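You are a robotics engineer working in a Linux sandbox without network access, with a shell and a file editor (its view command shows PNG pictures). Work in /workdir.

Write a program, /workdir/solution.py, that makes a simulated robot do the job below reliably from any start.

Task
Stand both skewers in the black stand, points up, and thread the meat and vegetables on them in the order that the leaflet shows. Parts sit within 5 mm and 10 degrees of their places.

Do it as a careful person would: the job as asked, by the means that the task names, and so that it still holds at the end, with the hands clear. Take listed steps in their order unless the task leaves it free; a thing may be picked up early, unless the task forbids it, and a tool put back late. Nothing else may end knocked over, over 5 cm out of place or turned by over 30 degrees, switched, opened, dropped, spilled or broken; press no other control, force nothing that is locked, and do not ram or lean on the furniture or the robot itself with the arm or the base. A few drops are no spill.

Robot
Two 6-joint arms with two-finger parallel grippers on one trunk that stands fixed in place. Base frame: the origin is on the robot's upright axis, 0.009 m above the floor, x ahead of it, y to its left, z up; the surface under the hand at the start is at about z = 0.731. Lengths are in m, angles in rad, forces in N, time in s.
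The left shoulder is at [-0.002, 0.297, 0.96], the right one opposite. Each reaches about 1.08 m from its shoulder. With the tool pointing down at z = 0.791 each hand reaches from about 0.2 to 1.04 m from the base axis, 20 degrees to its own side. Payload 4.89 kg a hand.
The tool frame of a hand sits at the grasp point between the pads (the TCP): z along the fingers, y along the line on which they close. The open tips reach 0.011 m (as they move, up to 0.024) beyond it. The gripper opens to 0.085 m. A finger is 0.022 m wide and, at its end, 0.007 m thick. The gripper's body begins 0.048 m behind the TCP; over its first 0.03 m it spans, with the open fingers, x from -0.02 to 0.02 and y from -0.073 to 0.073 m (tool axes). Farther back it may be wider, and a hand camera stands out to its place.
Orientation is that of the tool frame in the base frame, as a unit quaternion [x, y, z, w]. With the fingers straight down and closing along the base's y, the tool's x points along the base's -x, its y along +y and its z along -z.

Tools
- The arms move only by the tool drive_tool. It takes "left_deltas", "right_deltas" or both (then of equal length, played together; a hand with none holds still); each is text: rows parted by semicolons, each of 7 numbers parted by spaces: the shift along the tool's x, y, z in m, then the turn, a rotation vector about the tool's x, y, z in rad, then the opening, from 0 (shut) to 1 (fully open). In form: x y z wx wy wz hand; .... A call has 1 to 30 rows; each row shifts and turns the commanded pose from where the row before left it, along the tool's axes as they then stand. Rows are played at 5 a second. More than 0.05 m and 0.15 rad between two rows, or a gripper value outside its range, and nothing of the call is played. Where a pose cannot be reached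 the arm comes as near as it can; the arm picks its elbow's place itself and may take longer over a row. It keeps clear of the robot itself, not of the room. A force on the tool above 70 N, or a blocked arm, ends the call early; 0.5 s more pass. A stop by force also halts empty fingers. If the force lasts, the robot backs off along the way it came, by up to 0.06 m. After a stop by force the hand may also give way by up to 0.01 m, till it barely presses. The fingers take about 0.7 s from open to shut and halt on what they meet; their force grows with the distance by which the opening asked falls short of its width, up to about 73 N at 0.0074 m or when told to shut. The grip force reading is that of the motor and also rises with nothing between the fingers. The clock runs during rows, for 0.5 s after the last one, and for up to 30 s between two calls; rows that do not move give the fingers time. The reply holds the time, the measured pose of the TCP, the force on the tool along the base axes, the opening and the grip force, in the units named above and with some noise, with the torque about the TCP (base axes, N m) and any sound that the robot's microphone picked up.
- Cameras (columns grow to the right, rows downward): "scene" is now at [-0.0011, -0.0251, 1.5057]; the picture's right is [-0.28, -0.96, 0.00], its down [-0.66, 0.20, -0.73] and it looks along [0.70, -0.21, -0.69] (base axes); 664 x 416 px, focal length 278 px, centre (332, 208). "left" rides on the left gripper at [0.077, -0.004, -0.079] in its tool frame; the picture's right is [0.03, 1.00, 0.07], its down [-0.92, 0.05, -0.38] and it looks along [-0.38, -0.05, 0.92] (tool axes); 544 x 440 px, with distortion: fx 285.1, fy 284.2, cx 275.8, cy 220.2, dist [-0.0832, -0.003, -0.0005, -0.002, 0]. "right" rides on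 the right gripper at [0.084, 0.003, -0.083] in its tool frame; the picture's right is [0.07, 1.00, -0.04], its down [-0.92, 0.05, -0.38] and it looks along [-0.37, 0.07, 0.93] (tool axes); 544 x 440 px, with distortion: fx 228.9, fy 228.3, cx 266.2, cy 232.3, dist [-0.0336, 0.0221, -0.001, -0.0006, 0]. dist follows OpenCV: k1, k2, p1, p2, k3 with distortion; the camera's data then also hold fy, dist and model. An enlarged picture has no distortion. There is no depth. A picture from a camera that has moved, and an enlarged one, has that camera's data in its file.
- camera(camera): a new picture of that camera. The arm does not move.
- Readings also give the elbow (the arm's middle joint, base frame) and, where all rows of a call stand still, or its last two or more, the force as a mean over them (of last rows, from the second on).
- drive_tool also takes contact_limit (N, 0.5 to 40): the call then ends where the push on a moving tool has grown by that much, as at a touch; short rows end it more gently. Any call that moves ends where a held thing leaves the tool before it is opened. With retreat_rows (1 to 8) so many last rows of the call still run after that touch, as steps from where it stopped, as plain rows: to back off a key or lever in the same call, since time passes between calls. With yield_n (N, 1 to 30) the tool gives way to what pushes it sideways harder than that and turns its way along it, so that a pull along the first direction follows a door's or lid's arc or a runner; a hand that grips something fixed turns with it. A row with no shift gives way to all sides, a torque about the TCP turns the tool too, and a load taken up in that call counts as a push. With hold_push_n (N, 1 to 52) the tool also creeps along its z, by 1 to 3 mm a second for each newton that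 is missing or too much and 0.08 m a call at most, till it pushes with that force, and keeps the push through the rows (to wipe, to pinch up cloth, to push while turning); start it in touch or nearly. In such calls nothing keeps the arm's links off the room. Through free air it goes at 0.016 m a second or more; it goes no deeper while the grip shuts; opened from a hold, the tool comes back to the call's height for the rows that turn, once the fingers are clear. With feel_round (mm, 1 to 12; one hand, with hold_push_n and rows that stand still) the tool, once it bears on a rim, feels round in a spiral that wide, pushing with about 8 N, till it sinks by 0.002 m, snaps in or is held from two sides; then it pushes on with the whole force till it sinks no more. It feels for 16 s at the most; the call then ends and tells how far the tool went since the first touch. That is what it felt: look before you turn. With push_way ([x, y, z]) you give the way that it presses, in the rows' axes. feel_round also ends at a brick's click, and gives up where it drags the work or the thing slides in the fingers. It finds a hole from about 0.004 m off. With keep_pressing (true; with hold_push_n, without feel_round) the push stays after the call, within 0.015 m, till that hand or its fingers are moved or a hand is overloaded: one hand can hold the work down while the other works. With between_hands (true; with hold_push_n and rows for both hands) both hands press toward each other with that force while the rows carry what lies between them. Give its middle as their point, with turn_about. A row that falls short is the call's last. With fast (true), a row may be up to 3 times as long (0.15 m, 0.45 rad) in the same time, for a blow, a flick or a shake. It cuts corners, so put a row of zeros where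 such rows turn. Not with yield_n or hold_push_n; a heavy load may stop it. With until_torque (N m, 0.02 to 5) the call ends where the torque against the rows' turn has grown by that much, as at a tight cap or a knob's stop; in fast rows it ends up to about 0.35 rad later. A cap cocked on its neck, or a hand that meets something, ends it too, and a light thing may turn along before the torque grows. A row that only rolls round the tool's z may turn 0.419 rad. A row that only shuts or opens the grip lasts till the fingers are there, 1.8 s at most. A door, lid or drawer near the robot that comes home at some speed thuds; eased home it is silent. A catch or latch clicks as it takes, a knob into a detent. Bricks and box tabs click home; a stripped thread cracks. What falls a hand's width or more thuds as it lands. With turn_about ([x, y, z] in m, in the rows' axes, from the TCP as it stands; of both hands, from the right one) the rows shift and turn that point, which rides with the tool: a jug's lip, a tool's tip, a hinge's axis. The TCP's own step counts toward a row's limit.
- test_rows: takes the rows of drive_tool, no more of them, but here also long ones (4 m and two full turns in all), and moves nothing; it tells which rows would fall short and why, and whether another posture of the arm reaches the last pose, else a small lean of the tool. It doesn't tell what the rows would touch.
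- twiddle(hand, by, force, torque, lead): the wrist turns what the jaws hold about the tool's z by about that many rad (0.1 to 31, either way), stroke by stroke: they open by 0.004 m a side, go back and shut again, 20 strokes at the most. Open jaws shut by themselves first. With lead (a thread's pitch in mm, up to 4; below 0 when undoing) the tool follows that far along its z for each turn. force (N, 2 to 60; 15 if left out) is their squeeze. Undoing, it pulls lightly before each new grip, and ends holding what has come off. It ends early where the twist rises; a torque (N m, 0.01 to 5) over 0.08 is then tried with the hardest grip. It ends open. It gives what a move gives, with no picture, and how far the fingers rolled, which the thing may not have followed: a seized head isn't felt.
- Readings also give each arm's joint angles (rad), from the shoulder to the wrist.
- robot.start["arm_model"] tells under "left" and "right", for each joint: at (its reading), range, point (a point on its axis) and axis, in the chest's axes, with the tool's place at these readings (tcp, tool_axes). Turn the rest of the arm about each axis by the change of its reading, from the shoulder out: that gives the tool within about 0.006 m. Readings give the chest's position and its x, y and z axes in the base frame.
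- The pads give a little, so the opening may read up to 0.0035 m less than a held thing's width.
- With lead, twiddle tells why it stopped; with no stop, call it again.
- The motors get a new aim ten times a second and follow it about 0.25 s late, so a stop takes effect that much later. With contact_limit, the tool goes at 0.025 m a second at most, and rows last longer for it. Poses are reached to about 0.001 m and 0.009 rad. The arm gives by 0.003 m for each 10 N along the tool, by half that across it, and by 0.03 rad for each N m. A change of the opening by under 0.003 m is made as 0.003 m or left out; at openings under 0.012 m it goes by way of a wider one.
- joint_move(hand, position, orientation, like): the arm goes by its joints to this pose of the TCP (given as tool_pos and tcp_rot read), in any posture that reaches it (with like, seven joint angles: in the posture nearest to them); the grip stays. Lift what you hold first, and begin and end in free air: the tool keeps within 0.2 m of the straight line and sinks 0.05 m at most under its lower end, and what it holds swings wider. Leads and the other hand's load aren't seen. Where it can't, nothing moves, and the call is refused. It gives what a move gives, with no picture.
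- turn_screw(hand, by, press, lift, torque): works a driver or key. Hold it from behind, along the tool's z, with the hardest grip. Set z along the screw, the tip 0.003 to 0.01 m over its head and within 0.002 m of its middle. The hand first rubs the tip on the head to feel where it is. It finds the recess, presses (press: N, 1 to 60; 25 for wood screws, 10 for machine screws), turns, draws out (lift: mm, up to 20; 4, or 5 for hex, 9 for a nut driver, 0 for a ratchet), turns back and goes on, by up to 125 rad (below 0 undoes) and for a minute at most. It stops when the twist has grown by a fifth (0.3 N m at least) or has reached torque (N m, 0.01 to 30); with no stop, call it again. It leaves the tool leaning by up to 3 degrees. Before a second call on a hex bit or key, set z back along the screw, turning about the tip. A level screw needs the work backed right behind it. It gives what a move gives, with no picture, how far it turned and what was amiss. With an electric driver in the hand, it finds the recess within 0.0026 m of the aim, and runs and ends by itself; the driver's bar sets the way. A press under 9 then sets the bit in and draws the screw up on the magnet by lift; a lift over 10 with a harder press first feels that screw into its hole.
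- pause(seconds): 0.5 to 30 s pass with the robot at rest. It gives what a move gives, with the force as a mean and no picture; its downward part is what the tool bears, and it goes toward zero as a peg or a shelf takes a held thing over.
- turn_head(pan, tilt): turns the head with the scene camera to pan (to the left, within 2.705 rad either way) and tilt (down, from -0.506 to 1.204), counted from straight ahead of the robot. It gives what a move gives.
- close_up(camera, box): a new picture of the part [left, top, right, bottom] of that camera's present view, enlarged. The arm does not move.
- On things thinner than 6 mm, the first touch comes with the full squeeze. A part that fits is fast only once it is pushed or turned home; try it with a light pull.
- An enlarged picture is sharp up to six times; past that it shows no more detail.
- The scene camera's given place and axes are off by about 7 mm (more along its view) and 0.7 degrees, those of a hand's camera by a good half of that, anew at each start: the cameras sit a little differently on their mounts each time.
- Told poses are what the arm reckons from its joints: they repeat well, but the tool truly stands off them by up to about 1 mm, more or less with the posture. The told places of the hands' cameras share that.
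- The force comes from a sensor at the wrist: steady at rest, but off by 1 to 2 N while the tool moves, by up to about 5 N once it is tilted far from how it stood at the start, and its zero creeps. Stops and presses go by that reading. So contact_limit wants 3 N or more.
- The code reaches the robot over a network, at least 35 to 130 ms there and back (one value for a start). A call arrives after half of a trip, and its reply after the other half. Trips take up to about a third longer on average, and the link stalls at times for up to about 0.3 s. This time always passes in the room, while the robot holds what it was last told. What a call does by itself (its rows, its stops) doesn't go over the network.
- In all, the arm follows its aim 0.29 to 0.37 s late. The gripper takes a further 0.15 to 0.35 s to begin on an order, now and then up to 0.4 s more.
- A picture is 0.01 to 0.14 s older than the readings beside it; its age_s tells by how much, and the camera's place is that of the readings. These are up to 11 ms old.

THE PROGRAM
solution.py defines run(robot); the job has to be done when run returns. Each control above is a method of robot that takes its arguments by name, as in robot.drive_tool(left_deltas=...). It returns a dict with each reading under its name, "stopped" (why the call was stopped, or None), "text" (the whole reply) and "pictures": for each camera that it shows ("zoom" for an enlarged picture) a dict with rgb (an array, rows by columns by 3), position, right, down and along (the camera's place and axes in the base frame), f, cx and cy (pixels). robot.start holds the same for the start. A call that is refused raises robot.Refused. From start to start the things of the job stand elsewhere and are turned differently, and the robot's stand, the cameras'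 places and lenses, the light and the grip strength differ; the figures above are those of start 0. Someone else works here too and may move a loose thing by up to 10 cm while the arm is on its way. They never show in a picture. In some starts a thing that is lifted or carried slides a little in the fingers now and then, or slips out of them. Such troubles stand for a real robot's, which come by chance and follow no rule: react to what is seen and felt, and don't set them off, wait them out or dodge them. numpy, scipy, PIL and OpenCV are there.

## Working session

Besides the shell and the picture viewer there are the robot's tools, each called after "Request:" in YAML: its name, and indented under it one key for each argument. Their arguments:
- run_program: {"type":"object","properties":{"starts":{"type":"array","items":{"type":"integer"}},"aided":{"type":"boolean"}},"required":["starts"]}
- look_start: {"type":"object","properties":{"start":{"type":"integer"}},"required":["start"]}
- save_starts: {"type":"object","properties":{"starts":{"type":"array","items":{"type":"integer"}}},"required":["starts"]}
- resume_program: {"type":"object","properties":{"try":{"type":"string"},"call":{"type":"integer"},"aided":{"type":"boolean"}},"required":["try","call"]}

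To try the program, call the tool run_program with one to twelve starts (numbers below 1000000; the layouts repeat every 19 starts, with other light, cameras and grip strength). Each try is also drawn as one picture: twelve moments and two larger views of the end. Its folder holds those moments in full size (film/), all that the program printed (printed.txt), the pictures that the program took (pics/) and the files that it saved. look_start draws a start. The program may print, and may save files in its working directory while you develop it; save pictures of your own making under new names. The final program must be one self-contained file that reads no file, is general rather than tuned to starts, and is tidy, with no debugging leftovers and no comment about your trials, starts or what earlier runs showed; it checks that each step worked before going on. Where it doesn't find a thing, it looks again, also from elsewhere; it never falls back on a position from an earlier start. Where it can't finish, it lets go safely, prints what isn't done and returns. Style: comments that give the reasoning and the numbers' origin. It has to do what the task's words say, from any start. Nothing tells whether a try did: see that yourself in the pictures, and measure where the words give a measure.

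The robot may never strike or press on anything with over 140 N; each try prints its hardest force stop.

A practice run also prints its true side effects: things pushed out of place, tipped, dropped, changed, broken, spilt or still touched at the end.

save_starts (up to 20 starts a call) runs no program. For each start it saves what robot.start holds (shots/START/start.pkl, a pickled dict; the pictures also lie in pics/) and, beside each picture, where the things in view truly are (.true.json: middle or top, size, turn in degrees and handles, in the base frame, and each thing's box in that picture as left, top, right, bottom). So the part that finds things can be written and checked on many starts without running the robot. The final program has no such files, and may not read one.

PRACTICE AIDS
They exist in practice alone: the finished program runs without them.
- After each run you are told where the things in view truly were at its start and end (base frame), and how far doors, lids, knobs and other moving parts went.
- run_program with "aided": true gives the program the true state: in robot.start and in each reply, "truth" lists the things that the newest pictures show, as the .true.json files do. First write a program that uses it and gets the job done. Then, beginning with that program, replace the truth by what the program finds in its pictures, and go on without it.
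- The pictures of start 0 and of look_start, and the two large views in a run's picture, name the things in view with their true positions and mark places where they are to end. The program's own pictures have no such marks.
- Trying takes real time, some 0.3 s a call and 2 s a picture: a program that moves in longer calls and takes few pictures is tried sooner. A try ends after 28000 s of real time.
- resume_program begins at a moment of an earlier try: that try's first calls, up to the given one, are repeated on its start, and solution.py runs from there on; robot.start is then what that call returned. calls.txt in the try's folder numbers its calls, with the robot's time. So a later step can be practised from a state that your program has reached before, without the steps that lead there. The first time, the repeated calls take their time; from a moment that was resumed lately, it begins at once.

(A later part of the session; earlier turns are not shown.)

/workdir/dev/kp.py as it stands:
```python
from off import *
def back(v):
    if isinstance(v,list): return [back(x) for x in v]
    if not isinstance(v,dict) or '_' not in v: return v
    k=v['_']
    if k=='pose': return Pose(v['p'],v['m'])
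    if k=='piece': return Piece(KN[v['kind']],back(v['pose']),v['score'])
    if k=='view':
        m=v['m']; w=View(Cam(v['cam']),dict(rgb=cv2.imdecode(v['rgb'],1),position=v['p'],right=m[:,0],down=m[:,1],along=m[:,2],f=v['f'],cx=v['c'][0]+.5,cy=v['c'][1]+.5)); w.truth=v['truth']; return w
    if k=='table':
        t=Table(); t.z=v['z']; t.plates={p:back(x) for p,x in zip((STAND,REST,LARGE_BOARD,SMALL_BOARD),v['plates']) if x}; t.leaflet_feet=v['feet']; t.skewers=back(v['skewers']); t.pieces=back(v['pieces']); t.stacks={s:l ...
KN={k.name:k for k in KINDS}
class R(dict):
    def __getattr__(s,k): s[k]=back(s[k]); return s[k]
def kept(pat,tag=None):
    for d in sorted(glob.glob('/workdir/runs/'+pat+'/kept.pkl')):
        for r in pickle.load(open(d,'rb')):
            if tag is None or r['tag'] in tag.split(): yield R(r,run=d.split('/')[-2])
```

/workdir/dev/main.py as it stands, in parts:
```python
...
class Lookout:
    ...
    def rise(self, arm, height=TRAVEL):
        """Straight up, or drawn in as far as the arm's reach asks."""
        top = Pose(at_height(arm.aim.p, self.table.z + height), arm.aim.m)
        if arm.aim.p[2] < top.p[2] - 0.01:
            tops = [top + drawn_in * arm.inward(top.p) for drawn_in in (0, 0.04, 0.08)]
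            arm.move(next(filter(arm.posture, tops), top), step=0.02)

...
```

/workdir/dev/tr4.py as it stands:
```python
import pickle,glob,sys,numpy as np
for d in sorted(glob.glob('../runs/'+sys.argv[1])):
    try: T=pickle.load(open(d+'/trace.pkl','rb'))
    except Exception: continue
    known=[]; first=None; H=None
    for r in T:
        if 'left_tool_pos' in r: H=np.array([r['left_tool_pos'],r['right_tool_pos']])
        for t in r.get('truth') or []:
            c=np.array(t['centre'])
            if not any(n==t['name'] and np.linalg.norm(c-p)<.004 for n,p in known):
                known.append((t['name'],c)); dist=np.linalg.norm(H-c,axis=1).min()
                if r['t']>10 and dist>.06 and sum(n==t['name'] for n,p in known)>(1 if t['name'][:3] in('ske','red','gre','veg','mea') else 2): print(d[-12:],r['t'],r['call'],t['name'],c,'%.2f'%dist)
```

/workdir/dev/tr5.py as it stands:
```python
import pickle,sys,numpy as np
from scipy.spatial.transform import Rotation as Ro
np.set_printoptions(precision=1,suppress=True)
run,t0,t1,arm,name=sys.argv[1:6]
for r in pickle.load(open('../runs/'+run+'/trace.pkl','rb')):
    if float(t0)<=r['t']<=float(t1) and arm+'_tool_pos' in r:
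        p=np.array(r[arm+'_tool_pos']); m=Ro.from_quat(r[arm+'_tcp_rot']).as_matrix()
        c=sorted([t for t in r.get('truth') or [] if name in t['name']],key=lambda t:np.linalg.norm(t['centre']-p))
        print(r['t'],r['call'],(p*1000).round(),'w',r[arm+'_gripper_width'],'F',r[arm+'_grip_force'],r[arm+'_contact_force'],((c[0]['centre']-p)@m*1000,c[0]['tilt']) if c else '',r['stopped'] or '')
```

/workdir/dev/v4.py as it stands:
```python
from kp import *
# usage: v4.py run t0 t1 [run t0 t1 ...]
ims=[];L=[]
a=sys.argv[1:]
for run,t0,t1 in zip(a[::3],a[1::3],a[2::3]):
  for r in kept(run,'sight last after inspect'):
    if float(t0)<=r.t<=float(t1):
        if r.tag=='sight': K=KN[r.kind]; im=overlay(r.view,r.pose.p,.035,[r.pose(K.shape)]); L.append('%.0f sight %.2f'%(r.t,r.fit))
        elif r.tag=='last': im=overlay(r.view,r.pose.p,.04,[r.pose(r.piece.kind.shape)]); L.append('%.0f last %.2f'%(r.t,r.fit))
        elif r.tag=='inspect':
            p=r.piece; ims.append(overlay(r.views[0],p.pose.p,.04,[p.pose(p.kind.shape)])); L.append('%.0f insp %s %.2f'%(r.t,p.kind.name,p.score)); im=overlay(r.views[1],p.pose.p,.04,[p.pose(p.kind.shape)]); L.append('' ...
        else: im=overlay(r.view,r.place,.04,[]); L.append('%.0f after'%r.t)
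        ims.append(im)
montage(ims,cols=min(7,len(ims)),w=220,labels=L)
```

Request:
run_program:
  starts: [300,301,302,303,304,305,307,308,309,310,311,313]
  aided: true

```text
start 300: the program ran to its end; ended at 1295 s after 887 calls; force stops 0; side effects: none; picture: runs/035_start300/film.png
truly, at the start (base frame, m): skewer stand middle [0.879, -0.196, 0.755], turned -93.0 degrees; steel skewer middle [0.628, -0.305, 0.764], turned 165.0 degrees; steel skewer middle [0.693, -0.308, 0.764], turned -179.0 degrees; red onion round middle [0.804, 0.167, 0.755], turned 160.0 degrees; lamb cube middle [0.616, 0.01, 0.751], turned -170.0 degrees; green pepper chunk middle [0.66, -0.451, 0.747], turned 90.0 degrees; lamb cube middle [0.683, 0.02, 0.751], turned 77.0 degrees; small tomato middle [0.642, -0.562, 0.753], turned -65.0 degrees; aubergine round middle [0.883, -0.636, 0.76], turned -134.0 degrees; kofte ball middle [0.997, 0.041, 0.749], turned -80.0 degrees; aubergine round middle [0.908, -0.568, 0.76], turned 39.0 degrees; kofte ball middle [0.807, -0.464, 0.759], turned -177.0 degrees; small tomato middle [0.963, -0.364, 0.753], turned -5.0 degrees; skewer rest middle [0.665, -0.281, 0.752], turned -95.0 degrees; vegetable board middle [0.854, -0.556, 0.742], turned -105.0 degrees; meat board middle [0.875, 0.088, 0.742], turned -91.0 degrees
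truly, at the end (base frame, m): skewer stand middle [0.879, -0.196, 0.755], turned -93.0 degrees; steel skewer middle [0.883, -0.141, 0.859], turned 71.0 degrees; steel skewer middle [0.876, -0.251, 0.859], turned 64.0 degrees; red onion round middle [0.883, -0.141, 0.816], turned 141.0 degrees; lamb cube middle [0.882, -0.141, 0.886], turned 176.0 degrees; green pepper chunk middle [0.882, -0.141, 0.862], turned 111.0 degrees; lamb cube middle [0.884, -0.142, 0.838], turned 80.0 degrees; small tomato middle [0.875, -0.25, 0.924], turned -28.0 degrees; aubergine round middle [0.875, -0.251, 0.821], turned -112.0 degrees; kofte ball middle [0.877, -0.252, 0.846], turned -103.0 degrees; aubergine round middle [0.876, -0.25, 0.871], turned 65.0 degrees; kofte ball middle [0.876, -0.25, 0.896], turned -160.0 degrees; small tomato middle [0.882, -0.141, 0.916], turned 6.0 degrees
1294.9 ! end; real 1.08e+03 cpu 27.9

start 301: the program ran to its end; ended at 1616 s after 1127 calls; force stops 0; side effects: none; picture: runs/035_start301/film.png
truly, at the start (base frame, m): skewer stand middle [0.911, -0.069, 0.76], turned -74.0 degrees; steel skewer middle [0.716, -0.135, 0.769], turned -21.0 degrees; steel skewer middle [0.769, -0.096, 0.769], turned -147.0 degrees; red onion round middle [0.714, -0.287, 0.75], turned 34.0 degrees; lamb cube middle [0.661, 0.046, 0.756], turned 55.0 degrees; green pepper chunk middle [0.808, 0.153, 0.762], turned -138.0 degrees; lamb cube middle [0.848, -0.379, 0.766], turned -75.0 degrees; small tomato middle [1.026, -0.436, 0.758], turned -103.0 degrees; aubergine round middle [0.691, -0.372, 0.755], turned 19.0 degrees; kofte ball middle [0.73, 0.074, 0.759], turned -83.0 degrees; aubergine round middle [0.905, -0.517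, 0.765], turned -45.0 degrees; kofte ball middle [0.789, 0.226, 0.764], turned -151.0 degrees; small tomato middle [0.75, -0.551, 0.758], turned 41.0 degrees; meat board middle [0.812, 0.184, 0.747], turned -93.0 degrees; skewer rest middle [0.731, -0.088, 0.757], turned -63.0 degrees
truly, at the end (base frame, m): skewer stand middle [0.912, -0.069, 0.76], turned -74.0 degrees; steel skewer middle [0.897, -0.016, 0.864], turned 74.0 degrees; steel skewer middle [0.927, -0.122, 0.864], turned 67.0 degrees; red onion round middle [0.898, -0.016, 0.821], turned 54.0 degrees; lamb cube middle [0.896, -0.017, 0.891], turned 34.0 degrees; green pepper chunk middle [0.896, -0.017, 0.867], turned -149.0 degrees; lamb cube middle [0.897, -0.016, 0.843], turned -59.0 degrees; small tomato middle [0.926, -0.122, 0.929], turned -87.0 degrees; aubergine round middle [0.927, -0.122, 0.826], turned 36.0 degrees; kofte ball middle [0.927, -0.122, 0.901], turned -27.0 degrees; aubergine round middle [0.927, -0.121, 0.876], turned -19.0 degrees; kofte ball middle [0.928, -0.122, 0.851], turned -176.0 degrees; small tomato middle [0.896, -0.016, 0.921], turned 82.0 degrees
1615.8 ! end; real 1.3e+03 cpu 29.3

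start 302: the program ran to its end; ended at 1921 s after 1243 calls; force stops 0; side effects: none; picture: runs/035_start302/film.png
truly, at the start (base frame, m): skewer stand middle [0.888, -0.199, 0.752], turned 96.0 degrees; steel skewer middle [0.689, -0.135, 0.761], turned -172.0 degrees; steel skewer middle [0.74, -0.141, 0.761], turned -178.0 degrees; red onion round middle [0.91, -0.541, 0.752], turned -160.0 degrees; lamb cube middle [0.734, -0.427, 0.758], turned 47.0 degrees; green pepper chunk middle [0.954, 0.062, 0.754], turned -147.0 degrees; lamb cube middle [0.869, 0.11, 0.758], turned -105.0 degrees; small tomato middle [0.913, -0.398, 0.751], turned -156.0 degrees; aubergine round middle [0.777, -0.639, 0.757], turned -19.0 degrees; kofte ball middle [0.663, 0.044, 0.746], turned 164.0 degrees; aubergine round middle [0.66, -0.417, 0.747], turned 39.0 degrees; kofte ball middle [0.889, -0.023, 0.746], turned -3.0 degrees; small tomato middle [0.627, -0.297, 0.75], turned -131.0 degrees; skewer rest middle [0.711, -0.115, 0.749], turned -93.0 degrees; meat board middle [0.875, 0.109, 0.739], turned -78.0 degrees; vegetable board middle [0.826, -0.5, 0.739], turned -77.0 degrees
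truly, at the end (base frame, m): skewer stand middle [0.888, -0.198, 0.752], turned 96.0 degrees; steel skewer middle [0.894, -0.253, 0.856], turned 64.0 degrees; steel skewer middle [0.882, -0.144, 0.856], turned 71.0 degrees; red onion round middle [0.882, -0.144, 0.813], turned -128.0 degrees; lamb cube middle [0.882, -0.144, 0.883], turned 87.0 degrees; green pepper chunk middle [0.882, -0.144, 0.859], turned -159.0 degrees; lamb cube middle [0.882, -0.145, 0.835], turned -157.0 degrees; small tomato middle [0.894, -0.253, 0.921], turned -154.0 degrees; aubergine round middle [0.893, -0.253, 0.868], turned 14.0 degrees; kofte ball middle [0.895, -0.253, 0.843], turned 132.0 degrees; aubergine round middle [0.895, -0.253, 0.818], turned 51.0 degrees; kofte ball middle [0.895, -0.253, 0.893], turned 35.0 degrees; small tomato middle [0.883, -0.144, 0.913], turned -123.0 degrees
 154.6 ! retry the stand has been moved 
 161.9 ! retry the stand has been moved 
 169.5 ! retry the stand has been moved 
 176.8 ! retry the stand has been moved 
 201.3 ! SETBACK stand_skewer (0) the stand has been moved 
 242.4 ! retry the stand has been moved 
 249.8 ! retry the stand has been moved 
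 284.9 ! retry the skewer did not go into its socket 
 380.1 ! SETBACK stand_skewer (1) no skewer can be taken 
1920.8 ! end; real 1.55e+03 cpu 48.8

start 303: the program ran to its end; ended at 1444 s after 1000 calls; force stops 0; side effects: none; picture: runs/035_start303/film.png
truly, at the start (base frame, m): skewer stand middle [0.876, -0.257, 0.753], turned -85.0 degrees; steel skewer middle [0.704, -0.252, 0.762], turned 180.0 degrees; steel skewer middle [0.764, -0.257, 0.762], turned 180.0 degrees; red onion round middle [0.946, -0.704, 0.743], turned 77.0 degrees; lamb cube middle [0.67, -0.015, 0.749], turned 124.0 degrees; green pepper chunk middle [0.992, -0.368, 0.745], turned -9.0 degrees; lamb cube middle [0.772, 0.123, 0.749], turned 170.0 degrees; small tomato middle [0.714, -0.761, 0.751], turned -43.0 degrees; aubergine round middle [0.812, -0.432, 0.758], turned 46.0 degrees; kofte ball middle [0.811, -0.019, 0.757], turned 169.0 degrees; aubergine round middle [0.893, -0.819, 0.748], turned -29.0 degrees; kofte ball middle [0.706, -0.085, 0.747], turned -27.0 degrees; small tomato middle [0.841, -0.501, 0.761], turned 65.0 degrees; vegetable board middle [0.794, -0.555, 0.74], turned -73.0 degrees
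truly, at the end (base frame, m): skewer stand middle [0.876, -0.257, 0.753], turned -85.0 degrees; steel skewer middle [0.871, -0.202, 0.857], turned 66.0 degrees; steel skewer middle [0.881, -0.312, 0.857], turned 60.0 degrees; red onion round middle [0.871, -0.204, 0.814], turned 116.0 degrees; lamb cube middle [0.872, -0.202, 0.836], turned 110.0 degrees; green pepper chunk middle [0.87, -0.202, 0.86], turned -61.0 degrees; lamb cube middle [0.871, -0.203, 0.884], turned 175.0 degrees; small tomato middle [0.87, -0.202, 0.914], turned 7.0 degrees; aubergine round middle [0.881, -0.312, 0.819], turned 51.0 degrees; kofte ball middle [0.88, -0.313, 0.844], turned 144.0 degrees; aubergine round middle [0.88, -0.313, 0.869], turned -4.0 degrees; kofte ball middle [0.881, -0.311, 0.894], turned -82.0 degrees; small tomato middle [0.88, -0.311, 0.922], turned 80.0 degrees
 140.7 ! retry the skewer has turned in the fingers 
 192.1 ! retry the skewer is not where it should be 
 199.1 ! retry the skewer is not where it should be 
 206.1 ! retry the skewer is not where it should be 
 213.0 ! retry the skewer is not where it should be 
 236.5 ! SETBACK stand_skewer (1) the skewer is not where it should be 
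 274.2 ! retry the skewer is not where it should be 
1444.3 ! end; real 1.21e+03 cpu 37

start 304: the program ran to its end; ended at 1289 s after 885 calls; force stops 0; side effects: none; picture: runs/035_start304/film.png
truly, at the start (base frame, m): skewer stand middle [0.874, -0.188, 0.749], turned -102.0 degrees; steel skewer middle [0.685, -0.169, 0.758], turned 172.0 degrees; steel skewer middle [0.748, -0.177, 0.758], turned -176.0 degrees; red onion round middle [0.916, -0.496, 0.739], turned 24.0 degrees; lamb cube middle [0.781, 0.137, 0.745], turned -162.0 degrees; green pepper chunk middle [0.722, -0.564, 0.751], turned -19.0 degrees; lamb cube middle [0.681, -0.01, 0.745], turned 63.0 degrees; aubergine round middle [0.695, -0.513, 0.754], turned -8.0 degrees; kofte ball middle [0.828, -0.004, 0.753], turned 148.0 degrees; aubergine round middle [0.757, -0.352, 0.754], turned 172.0 degrees; kofte ball middle [0.932, -0.028, 0.749], turned -120.0 degrees; small tomato middle [0.919, -0.581, 0.747], turned 91.0 degrees; skewer rest middle [0.719, -0.152, 0.746], turned -103.0 degrees; vegetable board middle [0.765, -0.457, 0.736], turned -99.0 degrees; meat board middle [0.906, 0.083, 0.736], turned -92.0 degrees
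truly, at the end (base frame, m): skewer stand middle [0.874, -0.188, 0.749], turned -102.0 degrees; steel skewer middle [0.862, -0.242, 0.853], turned 64.0 degrees; steel skewer middle [0.885, -0.134, 0.853], turned 71.0 degrees; red onion round middle [0.884, -0.134, 0.81], turned 36.0 degrees; lamb cube middle [0.886, -0.134, 0.88], turned 167.0 degrees; green pepper chunk middle [0.884, -0.135, 0.856], turned -110.0 degrees; lamb cube middle [0.886, -0.134, 0.832], turned 77.0 degrees; small tomato middle [0.862, -0.241, 0.918], turned -79.0 degrees; aubergine round middle [0.861, -0.242, 0.865], turned 15.0 degrees; kofte ball middle [0.862, -0.243, 0.84], turned 131.0 degrees; aubergine round middle [0.861, -0.242, 0.815], turned 175.0 degrees; kofte ball middle [0.862, -0.241, 0.89], turned -87.0 degrees; small tomato middle [0.885, -0.134, 0.91], turned 112.0 degrees
1288.6 ! end; real 1.07e+03 cpu 27.6

start 305: the program ran to its end; ended at 1256 s after 879 calls; force stops 0; side effects: none; picture: runs/035_start305/film.png
truly, at the start (base frame, m): skewer stand middle [0.883, -0.041, 0.764], turned 120.0 degrees; steel skewer middle [0.684, -0.044, 0.773], turned -170.0 degrees; steel skewer middle [0.744, -0.039, 0.773], turned -170.0 degrees; red onion round middle [0.92, -0.233, 0.764], turned -29.0 degrees; lamb cube middle [0.655, 0.18, 0.76], turned -22.0 degrees; green pepper chunk middle [1.027, -0.303, 0.756], turned -73.0 degrees; lamb cube middle [0.79, 0.13, 0.765], turned 74.0 degrees; small tomato middle [0.625, -0.119, 0.762], turned -141.0 degrees; aubergine round middle [0.707, -0.299, 0.759], turned -110.0 degrees; kofte ball middle [0.6, 0.043, 0.758], turned 141.0 degrees; aubergine round middle [0.935, -0.397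, 0.769], turned -13.0 degrees; kofte ball middle [0.626, 0.262, 0.758], turned -142.0 degrees; small tomato middle [0.82, -0.431, 0.772], turned 3.0 degrees; meat board middle [0.826, 0.25, 0.751], turned -85.0 degrees; skewer rest middle [0.712, -0.017, 0.761], turned -85.0 degrees; vegetable board middle [0.874, -0.338, 0.751], turned -89.0 degrees
truly, at the end (base frame, m): skewer stand middle [0.883, -0.041, 0.764], turned 120.0 degrees; steel skewer middle [0.855, 0.006, 0.868], turned 80.0 degrees; steel skewer middle [0.911, -0.088, 0.868], turned 70.0 degrees; red onion round middle [0.855, 0.007, 0.825], turned -12.0 degrees; lamb cube middle [0.856, 0.006, 0.847], turned -60.0 degrees; green pepper chunk middle [0.854, 0.005, 0.871], turned -58.0 degrees; lamb cube middle [0.855, 0.008, 0.895], turned -156.0 degrees; small tomato middle [0.854, 0.007, 0.925], turned -145.0 degrees; aubergine round middle [0.911, -0.088, 0.83], turned -94.0 degrees; kofte ball middle [0.911, -0.088, 0.905], turned 128.0 degrees; aubergine round middle [0.91, -0.088, 0.88], turned -18.0 degrees; kofte ball middle [0.912, -0.089, 0.855], turned -167.0 degrees; small tomato middle [0.91, -0.087, 0.933], turned 29.0 degrees
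1256.1 ! end; real 1.08e+03 cpu 27.7

start 307: the program ran to its end; ended at 1165 s after 798 calls; force stops 0; side effects: none; picture: runs/035_start307/film.png
truly, at the start (base frame, m): skewer stand middle [0.846, -0.235, 0.752], turned -91.0 degrees; steel skewer middle [0.615, -0.226, 0.761], turned 176.0 degrees; steel skewer middle [0.68, -0.218, 0.761], turned -171.0 degrees; red onion round middle [0.754, -0.715, 0.742], turned -170.0 degrees; lamb cube middle [0.708, 0.039, 0.758], turned 9.0 degrees; green pepper chunk middle [0.597, -0.38, 0.744], turned -124.0 degrees; lamb cube middle [0.796, -0.488, 0.758], turned -58.0 degrees; small tomato middle [0.674, -0.488, 0.75], turned -59.0 degrees; aubergine round middle [0.899, -0.535, 0.757], turned 100.0 degrees; kofte ball middle [0.904, -0.051, 0.746], turned -50.0 degrees; aubergine round middle [0.82, -0.402, 0.757], turned 178.0 degrees; kofte ball middle [0.985, 0.135, 0.746], turned 6.0 degrees; small tomato middle [0.695, -0.015, 0.76], turned 25.0 degrees; meat board middle [0.729, 0.033, 0.739], turned -79.0 degrees; skewer rest middle [0.648, -0.195, 0.749], turned -86.0 degrees
truly, at the end (base frame, m): skewer stand middle [0.846, -0.235, 0.752], turned -91.0 degrees; steel skewer middle [0.845, -0.291, 0.856], turned 61.0 degrees; steel skewer middle [0.847, -0.18, 0.856], turned 68.0 degrees; red onion round middle [0.847, -0.18, 0.813], turned -132.0 degrees; lamb cube middle [0.846, -0.18, 0.835], turned 51.0 degrees; green pepper chunk middle [0.847, -0.181, 0.859], turned -97.0 degrees; lamb cube middle [0.847, -0.181, 0.883], turned -5.0 degrees; small tomato middle [0.848, -0.181, 0.913], turned -30.0 degrees; aubergine round middle [0.846, -0.291, 0.868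], turned 124.0 degrees; kofte ball middle [0.843, -0.29, 0.843], turned -66.0 degrees; aubergine round middle [0.844, -0.29, 0.818], turned -169.0 degrees; kofte ball middle [0.845, -0.29, 0.893], turned -26.0 degrees; small tomato middle [0.845, -0.291, 0.921], turned 9.0 degrees
1164.8 ! end; real 981 cpu 26.5

start 308: the program ran to its end; ended at 1231 s after 851 calls; force stops 0; side effects: none; picture: runs/035_start308/film.png
truly, at the start (base frame, m): skewer stand middle [0.855, -0.288, 0.754], turned -103.0 degrees; steel skewer middle [0.648, -0.26, 0.763], turned 170.0 degrees; steel skewer middle [0.695, -0.294, 0.763], turned 159.0 degrees; red onion round middle [0.662, -0.607, 0.744], turned -80.0 degrees; lamb cube middle [0.91, -0.082, 0.76], turned -3.0 degrees; green pepper chunk middle [0.888, -0.679, 0.756], turned -94.0 degrees; lamb cube middle [0.825, -0.08, 0.76], turned 134.0 degrees; small tomato middle [0.837, -0.52, 0.762], turned 141.0 degrees; aubergine round middle [0.92, -0.576, 0.759], turned -17.0 degrees; kofte ball middle [0.78, -0.019, 0.758], turned 29.0 degrees; aubergine round middle [0.732, -0.526, 0.749], turned -8.0 degrees; kofte ball middle [0.961, 0.026, 0.748], turned 89.0 degrees; small tomato middle [0.622, -0.541, 0.752], turned -8.0 degrees; meat board middle [0.814, -0.035, 0.741], turned -77.0 degrees; skewer rest middle [0.679, -0.258, 0.751], turned -116.0 degrees
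truly, at the end (base frame, m): skewer stand middle [0.855, -0.288, 0.754], turned -103.0 degrees; steel skewer middle [0.868, -0.234, 0.858], turned 65.0 degrees; steel skewer middle [0.842, -0.342, 0.858], turned 58.0 degrees; red onion round middle [0.868, -0.234, 0.815], turned -49.0 degrees; lamb cube middle [0.868, -0.235, 0.885], turned -12.0 degrees; green pepper chunk middle [0.868, -0.234, 0.861], turned -72.0 degrees; lamb cube middle [0.868, -0.234, 0.837], turned 168.0 degrees; small tomato middle [0.843, -0.341, 0.923], turned 158.0 degrees; aubergine round middle [0.842, -0.341, 0.87], turned 20.0 degrees; kofte ball middle [0.843, -0.342, 0.895], turned 5.0 degrees; aubergine round middle [0.841, -0.342, 0.82], turned 9.0 degrees; kofte ball middle [0.843, -0.341, 0.845], turned 71.0 degrees; small tomato middle [0.868, -0.234, 0.915], turned 13.0 degrees
1230.8 ! end; real 1.04e+03 cpu 27.5

start 309: the program ran to its end; ended at 1800 s after 1236 calls; force stops 0; side effects: none; picture: runs/035_start309/film.png
truly, at the start (base frame, m): skewer stand middle [0.894, -0.078, 0.75], turned -85.0 degrees; steel skewer middle [0.655, -0.106, 0.759], turned 174.0 degrees; steel skewer middle [0.713, -0.118, 0.759], turned 174.0 degrees; red onion round middle [0.753, -0.331, 0.75], turned 161.0 degrees; lamb cube middle [0.919, 0.083, 0.75], turned -19.0 degrees; green pepper chunk middle [0.916, -0.232, 0.742], turned 17.0 degrees; lamb cube middle [0.833, 0.235, 0.756], turned 179.0 degrees; small tomato middle [0.862, -0.574, 0.748], turned 75.0 degrees; aubergine round middle [0.998, -0.392, 0.745], turned 154.0 degrees; kofte ball middle [0.676, 0.062, 0.744], turned 158.0 degrees; aubergine round middle [0.712, -0.42, 0.745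], turned -101.0 degrees; kofte ball middle [0.93, 0.297, 0.744], turned -80.0 degrees; small tomato middle [0.881, -0.456, 0.758], turned -32.0 degrees; skewer rest middle [0.689, -0.088, 0.747], turned -101.0 degrees; meat board middle [0.82, 0.173, 0.737], turned -95.0 degrees; vegetable board middle [0.838, -0.385, 0.737], turned -74.0 degrees
truly, at the end (base frame, m): skewer stand middle [0.894, -0.078, 0.75], turned -85.0 degrees; steel skewer middle [0.899, -0.132, 0.854], turned 50.0 degrees; steel skewer middle [0.89, -0.023, 0.854], turned 74.0 degrees; red onion round middle [0.891, -0.023, 0.81], turned -178.0 degrees; lamb cube middle [0.889, -0.022, 0.88], turned -5.0 degrees; green pepper chunk middle [0.891, -0.023, 0.856], turned 31.0 degrees; lamb cube middle [0.89, -0.023, 0.832], turned 175.0 degrees; small tomato middle [0.89, -0.022, 0.91], turned 115.0 degrees; aubergine round middle [0.899, -0.134, 0.815], turned 180.0 degrees; kofte ball middle [0.9, -0.132, 0.89], turned 142.0 degrees; aubergine round middle [0.9, -0.132, 0.865], turned -77.0 degrees; kofte ball middle [0.898, -0.133, 0.84], turned -110.0 degrees; small tomato middle [0.899, -0.132, 0.918], turned -8.0 degrees
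 138.4 ! retry stopped in row 6 (right hand): the held thing left the tool; the commanded pose is now the meas
 141.3 ! SETBACK stand_skewer (0) stopped in row 6 (right hand): the held thing left the tool; the commanded p
1163.8 ! SETBACK thread_next (0) no lamb is where one seemed to be 
1246.8 ! SETBACK thread_next (0) the lamb did not come up with the fingers 
1800.3 ! end; real 1.48e+03 cpu 51.4

start 310: the program ran to its end; ended at 1662 s after 1145 calls; force stops 0; side effects: none; picture: runs/035_start310/film.png
truly, at the start (base frame, m): skewer stand middle [0.887, -0.127, 0.749], turned 70.0 degrees; steel skewer middle [0.652, -0.164, 0.758], turned 173.0 degrees; steel skewer middle [0.722, -0.178, 0.758], turned 172.0 degrees; red onion round middle [0.781, 0.172, 0.749], turned -88.0 degrees; lamb cube middle [0.979, 0.101, 0.745], turned -101.0 degrees; green pepper chunk middle [0.881, -0.501, 0.751], turned 100.0 degrees; lamb cube middle [0.819, 0.269, 0.745], turned -121.0 degrees; small tomato middle [0.9, -0.648, 0.747], turned -126.0 degrees; aubergine round middle [0.692, -0.64, 0.744], turned 128.0 degrees; kofte ball middle [0.766, -0.403, 0.753], turned -108.0 degrees; aubergine round middle [0.635, -0.334, 0.744], turned 83.0 degrees; kofte ball middle [0.71, 0.022, 0.743], turned -178.0 degrees; small tomato middle [0.959, -0.353, 0.747], turned 165.0 degrees; skewer rest middle [0.687, -0.147, 0.746], turned -103.0 degrees; vegetable board middle [0.812, -0.454, 0.736], turned -97.0 degrees; meat board middle [0.856, 0.126, 0.736], turned -87.0 degrees
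truly, at the end (base frame, m): skewer stand middle [0.887, -0.126, 0.749], turned 70.0 degrees; steel skewer middle [0.906, -0.074, 0.853], turned 75.0 degrees; steel skewer middle [0.868, -0.178, 0.853], turned 68.0 degrees; red onion round middle [0.906, -0.075, 0.81], turned -123.0 degrees; lamb cube middle [0.905, -0.074, 0.832], turned -115.0 degrees; green pepper chunk middle [0.906, -0.075, 0.856], turned 161.0 degrees; lamb cube middle [0.905, -0.075, 0.88], turned -125.0 degrees; small tomato middle [0.869, -0.179, 0.917], turned -110.0 degrees; aubergine round middle [0.869, -0.178, 0.864], turned 153.0 degrees; kofte ball middle [0.87, -0.178, 0.839], turned -103.0 degrees; aubergine round middle [0.867, -0.178, 0.815], turned 78.0 degrees; kofte ball middle [0.87, -0.178, 0.889], turned 158.0 degrees; small tomato middle [0.906, -0.074, 0.91], turned 161.0 degrees
 980.6 ! SETBACK thread_next (0) the lamb did not come up with the fingers 
1073.0 ! SETBACK thread_next (0) the lamb did not come up with the fingers 
1661.7 ! end; real 1.33e+03 cpu 38.9

start 311: the program ran to its end; ended at 1420 s after 1035 calls; force stops 0; side effects: none; picture: runs/035_start311/film.png
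truly, at the start (base frame, m): skewer stand middle [0.935, -0.131, 0.752], turned -98.0 degrees; steel skewer middle [0.68, -0.128, 0.761], turned -160.0 degrees; steel skewer middle [0.738, -0.137, 0.761], turned -180.0 degrees; red onion round middle [0.736, -0.519, 0.742], turned -67.0 degrees; lamb cube middle [0.933, -0.506, 0.758], turned 81.0 degrees; green pepper chunk middle [0.81, -0.223, 0.744], turned 171.0 degrees; lamb cube middle [0.9, 0.233, 0.758], turned -85.0 degrees; small tomato middle [0.733, -0.369, 0.75], turned -119.0 degrees; aubergine round middle [0.919, -0.608, 0.747], turned -46.0 degrees; kofte ball middle [0.769, 0.028, 0.746], turned -150.0 degrees; aubergine round middle [0.85, -0.404, 0.757], turned 18.0 degrees; kofte ball middle [0.72, 0.107, 0.746], turned 42.0 degrees; small tomato middle [0.823, 0.146, 0.76], turned -29.0 degrees; skewer rest middle [0.704, -0.11, 0.749], turned -88.0 degrees; vegetable board middle [0.886, -0.399, 0.739], turned -92.0 degrees; meat board middle [0.903, 0.155, 0.739], turned -87.0 degrees
truly, at the end (base frame, m): skewer stand middle [0.935, -0.131, 0.752], turned -98.0 degrees; steel skewer middle [0.943, -0.077, 0.856], turned 65.0 degrees; steel skewer middle [0.927, -0.186, 0.856], turned 68.0 degrees; red onion round middle [0.942, -0.076, 0.813], turned -41.0 degrees; lamb cube middle [0.944, -0.076, 0.835], turned 109.0 degrees; green pepper chunk middle [0.944, -0.076, 0.858], turned 169.0 degrees; lamb cube middle [0.944, -0.076, 0.882], turned -107.0 degrees; small tomato middle [0.943, -0.076, 0.912], turned -103.0 degrees; aubergine round middle [0.928, -0.186, 0.868], turned -19.0 degrees; kofte ball middle [0.926, -0.186, 0.843], turned -153.0 degrees; aubergine round middle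 [0.926, -0.187, 0.818], turned 34.0 degrees; kofte ball middle [0.927, -0.185, 0.893], turned 18.0 degrees; small tomato middle [0.927, -0.185, 0.921], turned -52.0 degrees
 157.4 ! retry the skewer did not go into its socket 
1419.5 ! end; real 1.2e+03 cpu 27.4

start 313: the program ran to its end; ended at 1574 s after 1033 calls; force stops 0; side effects: none; picture: runs/035_start313/film.png
truly, at the start (base frame, m): 
truly, at the end (base frame, m): skewer stand middle [0.837, -0.251, 0.751], turned -86.0 degrees; steel skewer middle [0.841, -0.306, 0.855], turned 60.0 degrees; steel skewer middle [0.833, -0.196, 0.855], turned 67.0 degrees; red onion round middle [0.834, -0.196, 0.812], turned 108.0 degrees; lamb cube middle [0.833, -0.196, 0.882], turned 112.0 degrees; green pepper chunk middle [0.832, -0.195, 0.858], turned 110.0 degrees; lamb cube middle [0.834, -0.197, 0.834], turned -61.0 degrees; small tomato middle [0.832, -0.196, 0.912], turned 69.0 degrees; aubergine round middle [0.841, -0.306, 0.817], turned 43.0 degrees; kofte ball middle [0.839, -0.306, 0.842], turned 55.0 degrees; aubergine round middle [0.744, -0.673, 0.753], turned -166.0 degrees; kofte ball middle [0.97, -0.017, 0.745], turned 157.0 degrees; small tomato middle [0.85, -0.44, 0.759], turned 160.0 degrees
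 785.2 ! SETBACK thread_next (1) no aubergine is where one seemed to be 
 806.5 ! SETBACK thread_next (1) no aubergine is where one seemed to be 
 900.8 ! SETBACK thread_next (1) no aubergine is where one seemed to be 
 996.8 ! SETBACK thread_next (1) no aubergine is where one seemed to be 
1090.3 ! SETBACK thread_next (1) no aubergine is where one seemed to be 
1187.8 ! SETBACK thread_next (1) no aubergine is where one seemed to be 
1280.8 ! SETBACK thread_next (1) no aubergine is where one seemed to be 
1373.6 ! SETBACK thread_next (1) no aubergine is where one seemed to be 
Not done: the right skewer lacks aubergine, kofte, tomato.
The last trouble: no aubergine is where one seemed to be.
1573.5 ! end; real 1.24e+03 cpu 75.4
```

```bash
cd /workdir/dev
python tr3.py '035*'; python tr4.py '035*' | head; cd ../runs; f(){ grep -v "  pinch\|  feel" 035_start$1/log.txt | awk "\$1>=$2 && \$1<=$3" | cut -c1-130; echo; }; f 302 100 162; f 302 250 300 | grep -v inserted;  f 302 370 381;  f 303 135 193; f 311 95 175
```

```text
300: 
301: 
302: 
303: ste t128 22.7 1/1/4/4; lam t691 1.25 1/1/1/0/1/1/1/1/1/12/1; 
304: 
305: 
307: ste t129 24.4 0/1/2/8/7/7; 
308: 
309: ste t134 67.4 0/151; ste t291 66.9 1/1/3/4/3/3; lam t1244 1.98 40; 
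310: 
311: 
313: ste t176 24.9 1/6/5/5; 
035_start313 156.1 drive_tool steel skewer [ 0.833 -0.196  0.855] 0.29
035_start313 356.3 joint_move red onion round [ 0.834 -0.197  0.812] 0.84
035_start313 566.4 joint_move lamb cube [ 0.833 -0.197  0.834] 0.84
035_start313 773.0 joint_move green pepper chunk [ 0.832 -0.195  0.858] 0.83
035_start313 1471.5 joint_move lamb cube [ 0.833 -0.196  0.882] 0.82
035_start313 1573.5 joint_move small tomato [ 0.832 -0.196  0.912] 0.81
 113.4 stand by scene 0.952 [-5.1 -6.5  0. ] | err [ 2.8 -0.7 -3. ] tilt 0
 113.4 ready 0.776 [ 0.888 -0.199  0.733] 141 17 (58.5 72) ([2.9 2.7 0.2] [ 0.5  5.8 -9.4] [ 6.1 -1.8 -1.9]) | err [-0.1 -0.2 -0.9
 122.2 stand by scene 0.917 [0.337 0.075 0.   ] | err [ 0.3 -0.1 -0.9] tilt 0
 122.2   plane scene -5.5 1.5 0 0.00492 0.0417 
 122.2   plane scene -4 1.88 0.361 0.00441 0.0229 
 122.2 skewer seen 1.11 [ 0.686 -0.05   0.76 ] [ 0.035 -0.999  0.   ] 
 122.2 skewer seen 0.861 [ 0.745 -0.056  0.76 ] [-0.052 -0.999  0.   ] 
 135.8   plane right -0.25 0.181 -0.512 0.16 0.558 
 135.8   plane right 1.39e-14 0.214 -0.0516 0.16 0.559 
 135.8   plane right 1 0.304 -0.582 0.392 1.06 
 135.8   plane right 1.39e-14 0.29 0.0227 0.391 1.06 
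 135.8 skewer 0.949 [ 0.04  -0.999  0.001] | err [-0.3 -0.7  1.8] tilt 90
 141.8 shut 0.0047 88.9 [ 1.5  1.6 -1.7] 
 154.6 stand by right 0.511 [-6.  50.9  0. ] | err [-5.8 50.7 -0.9] tilt 0
 154.6 ! retry the stand has been moved 
 161.9 stand by right 0.276 [  3.  -48.9   0. ] | err [-2.8  1.9 -0.9] tilt 0
 161.9 stand by scene 0.952 [  6.1 -50.7   0. ] | err [ 0.3 -0.  -0.9] tilt 0
 161.9 ! retry the stand has been moved 

 257.4 stand by right 0.48 [-0.404  0.225  0.   ] | err [-0.   0.2 -0.9] tilt 0
 257.4   plane scene -3.5 0.306 1.2 0.369 0.889 
 257.4   plane scene 1.39e-14 0.419 -0.145 0.367 0.887 
 257.4 held [0.9 3.5 0. ] [ 0.002 -0.005  1.   ] | err [ 0.1 -0.2 -0.1] tilt 0
 284.9 ! retry the skewer did not go into its socket 
 292.2 stand by right 0.538 [-0.302  0.769  0.   ] | err [-0.3 -0.1 -0.9] tilt 0
 292.2   plane scene -0.25 0.563 -0.82 0.338 0.857 
 292.2   plane scene 1.39e-14 0.464 0.121 0.338 0.857 
 292.2 held [ 0.072  0.203 -0.001] [0.002 0.006 1.   ] | err [0.  0.5 0.3] tilt 0

 380.1 stand by scene 0.885 [ 0.323 -0.544  0.   ] | err [-0.  -0.6 -0.9] tilt 0
 380.1   plane scene 0.5 -0.395 -0.421 0.352 0.916 
 380.1   plane scene 4.5 -1.06 -7.19 0.0043 0.0259 
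 380.1 skewer seen 1.14 [ 0.687 -0.05   0.76 ] [ 0.035 -0.999  0.   ] 
 380.1 ! SETBACK stand_skewer (1) no skewer can be taken 

 140.7 stand by right 0.374 [ 0.6 -4.8  0. ] | err [ 0.5 -5.4 -0.9] tilt 0
 140.7 stand by scene 0.937 [-0.126  0.131  0.   ] | err [-0.2 -0.4 -0.9] tilt 0
 140.7   plane scene -7 1.23 13.4 0.256 0.617 
 140.7   plane scene 1.39e-14 1.25 -0.1 0.256 0.614 
 140.7 held [3.1 7.1 0.6] [-0.027 -0.069  0.997] | err [-0.2 -0.2  4. ] tilt 5
 140.7 ! retry the skewer has turned in the fingers 
 147.9 stand by right 0.598 [0.354 1.39  0.   ] | err [ 0.1  0.9 -0.9] tilt 0
 147.9   plane scene -1.25 1.42 0.583 0.227 0.63 
 147.9   plane scene 1.39e-14 1.42 0.167 0.227 0.629 
 147.9 held [0.52  1.209 0.006] [-0.002 -0.004  1.   ] | err [0.7 1.5 3.8] tilt 0
 154.0 inserted [ 0.4 -0.3  4.4] [-4.5  0.3 -2.1] 
 161.8 stand by scene 0.921 [-0.3 -1.5  0. ] | err [-0.2 -0.6 -0.9] tilt 0
 161.8   plane scene 0.25 0.293 -0.174 0.205 0.636 
 161.8   plane scene 5.25 -1.5 -1.38 -0.00258 0.0566 
 161.8 skewer seen 1.21 [ 0.772 -0.172  0.761] [-0.087 -0.996  0.   ] 
 174.1   plane right -0.5 0.565 0.964 0.119 0.864 
 174.1   plane right 1.39e-14 0.518 0.061 0.119 0.864 
 174.1   plane right 0.75 -0.269 0.891 0.167 0.84 
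 174.1   plane right 1.39e-14 -0.25 0 0.167 0.841 
 174.1 skewer 0.961 [-0.095 -0.995 -0.004] | err [-1.1 -1.2  1.2] tilt 90
 179.8 shut 0.0048 23.4 [-4.1 -2.  -1.9] 
 192.1 stand by right 0.764 [0.433 1.345 0.   ] | err [ 0.3  0.8 -0.9] tilt 0
 192.1   plane scene -3.25 -0.852 6.46 0.121 0.27 
 192.1   plane scene 1.39e-14 -0.944 0.333 0.122 0.273 
 192.1 ! retry the skewer is not where it should be 

 100.1 stand by scene 0.884 [ 0.328 -0.284  0.   ] | err [0.5 0.4 0.4] tilt 0
 100.1   plane scene -1.75 1.06 2.44 0.00636 0.0871 
 100.1   plane scene -5 1.5 7.25 0.0049 0.0209 
 100.1 skewer seen 1.41 [ 0.659 -0.044  0.761] [ 0.259 -0.966  0.   ] 
 100.1 skewer seen 1.27 [ 0.746 -0.051  0.761] [-0.07  -0.998  0.   ] 
 112.2   plane right 0.5 -0.266 0.119 0.26 0.714 
 112.2   plane right 1.39e-14 -0.254 0.0202 0.26 0.714 
 112.2   plane right 0.5 -0.181 0.426 0.359 1.13 
 112.2   plane right 1.39e-14 -0.0784 -0.137 0.36 1.13 
 112.2 skewer 0.971 [ 0.256 -0.967  0.002] | err [0.3 0.6 0.5] tilt 90
 117.9 shut 0.0049 92.1 [ 0.6 -0.9 -0.1] 
 123.5 refused 3 it found no way there; nothing moved 
 130.1 stand by right 0.3 [-0.563  0.439  0.   ] | err [-0.1  0.8  0.4] tilt 0
 130.1 stand by scene 0.904 [ 0.184 -0.028  0.   ] | err [0.7 0.3 0.4] tilt 0
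 130.1   plane scene -0.5 1.15 -1.33 0.371 0.795 
 130.1   plane scene 1.39e-14 1.04 0.179 0.372 0.796 
 130.1 held [ 0.175  0.427 -0.005] [0.002 0.01  1.   ] | err [ 0.1  1.  -0.1] tilt 0
 134.5 inserted [-0.  -0.2 21.2] [-0.4  1.3 -3.5] 
 138.6 inserted [-1.6  0.1 19.2] [ 1.5  1.3 -3.2] 
 142.4 inserted [-1.3  2.2 23.9] [ 2.2  0.  -2.4] 
 146.0 inserted [ 1.3  2.4 25. ] [ 1.4  2.  -1.3] 
 149.8 inserted [ 1.9  0.4 23.8] [-0.2  0.9 -2.7] 
 153.5 inserted [ 1.7 -2.3 24.4] [ 0.3  2.2 -1.8] 
 157.4 inserted [-1.3 -1.3 21.7] [ 1.5  2.9 -3.3] 
 157.4 ! retry the skewer did not go into its socket 
 164.3 stand by right 0.3 [-0.5  3.   0. ] | err [0.2 3.3 0.4] tilt 0
 164.3 stand by scene 0.894 [-0.037  0.015  0.   ] | err [0.6 0.3 0.4] tilt 0
 164.3   plane scene -0.25 1.08 -0.583 0.39 0.819 
 164.3   plane scene 1.39e-14 1.08 0.0833 0.39 0.82 
 164.3 held [0.098 0.217 0.   ] [-0.002  0.001  1.   ] | err [ 0.3  1.3 -0.3] tilt 0
 170.9 inserted [-0.144 -0.367 -1.166] [ 1.4  0.8 -1.9] 
```

```bash
cd /workdir/dev && python v4.py 035_start313 770 790 035_start309 1150 1250 035_start310 900 985
```

```text
(no output)
```

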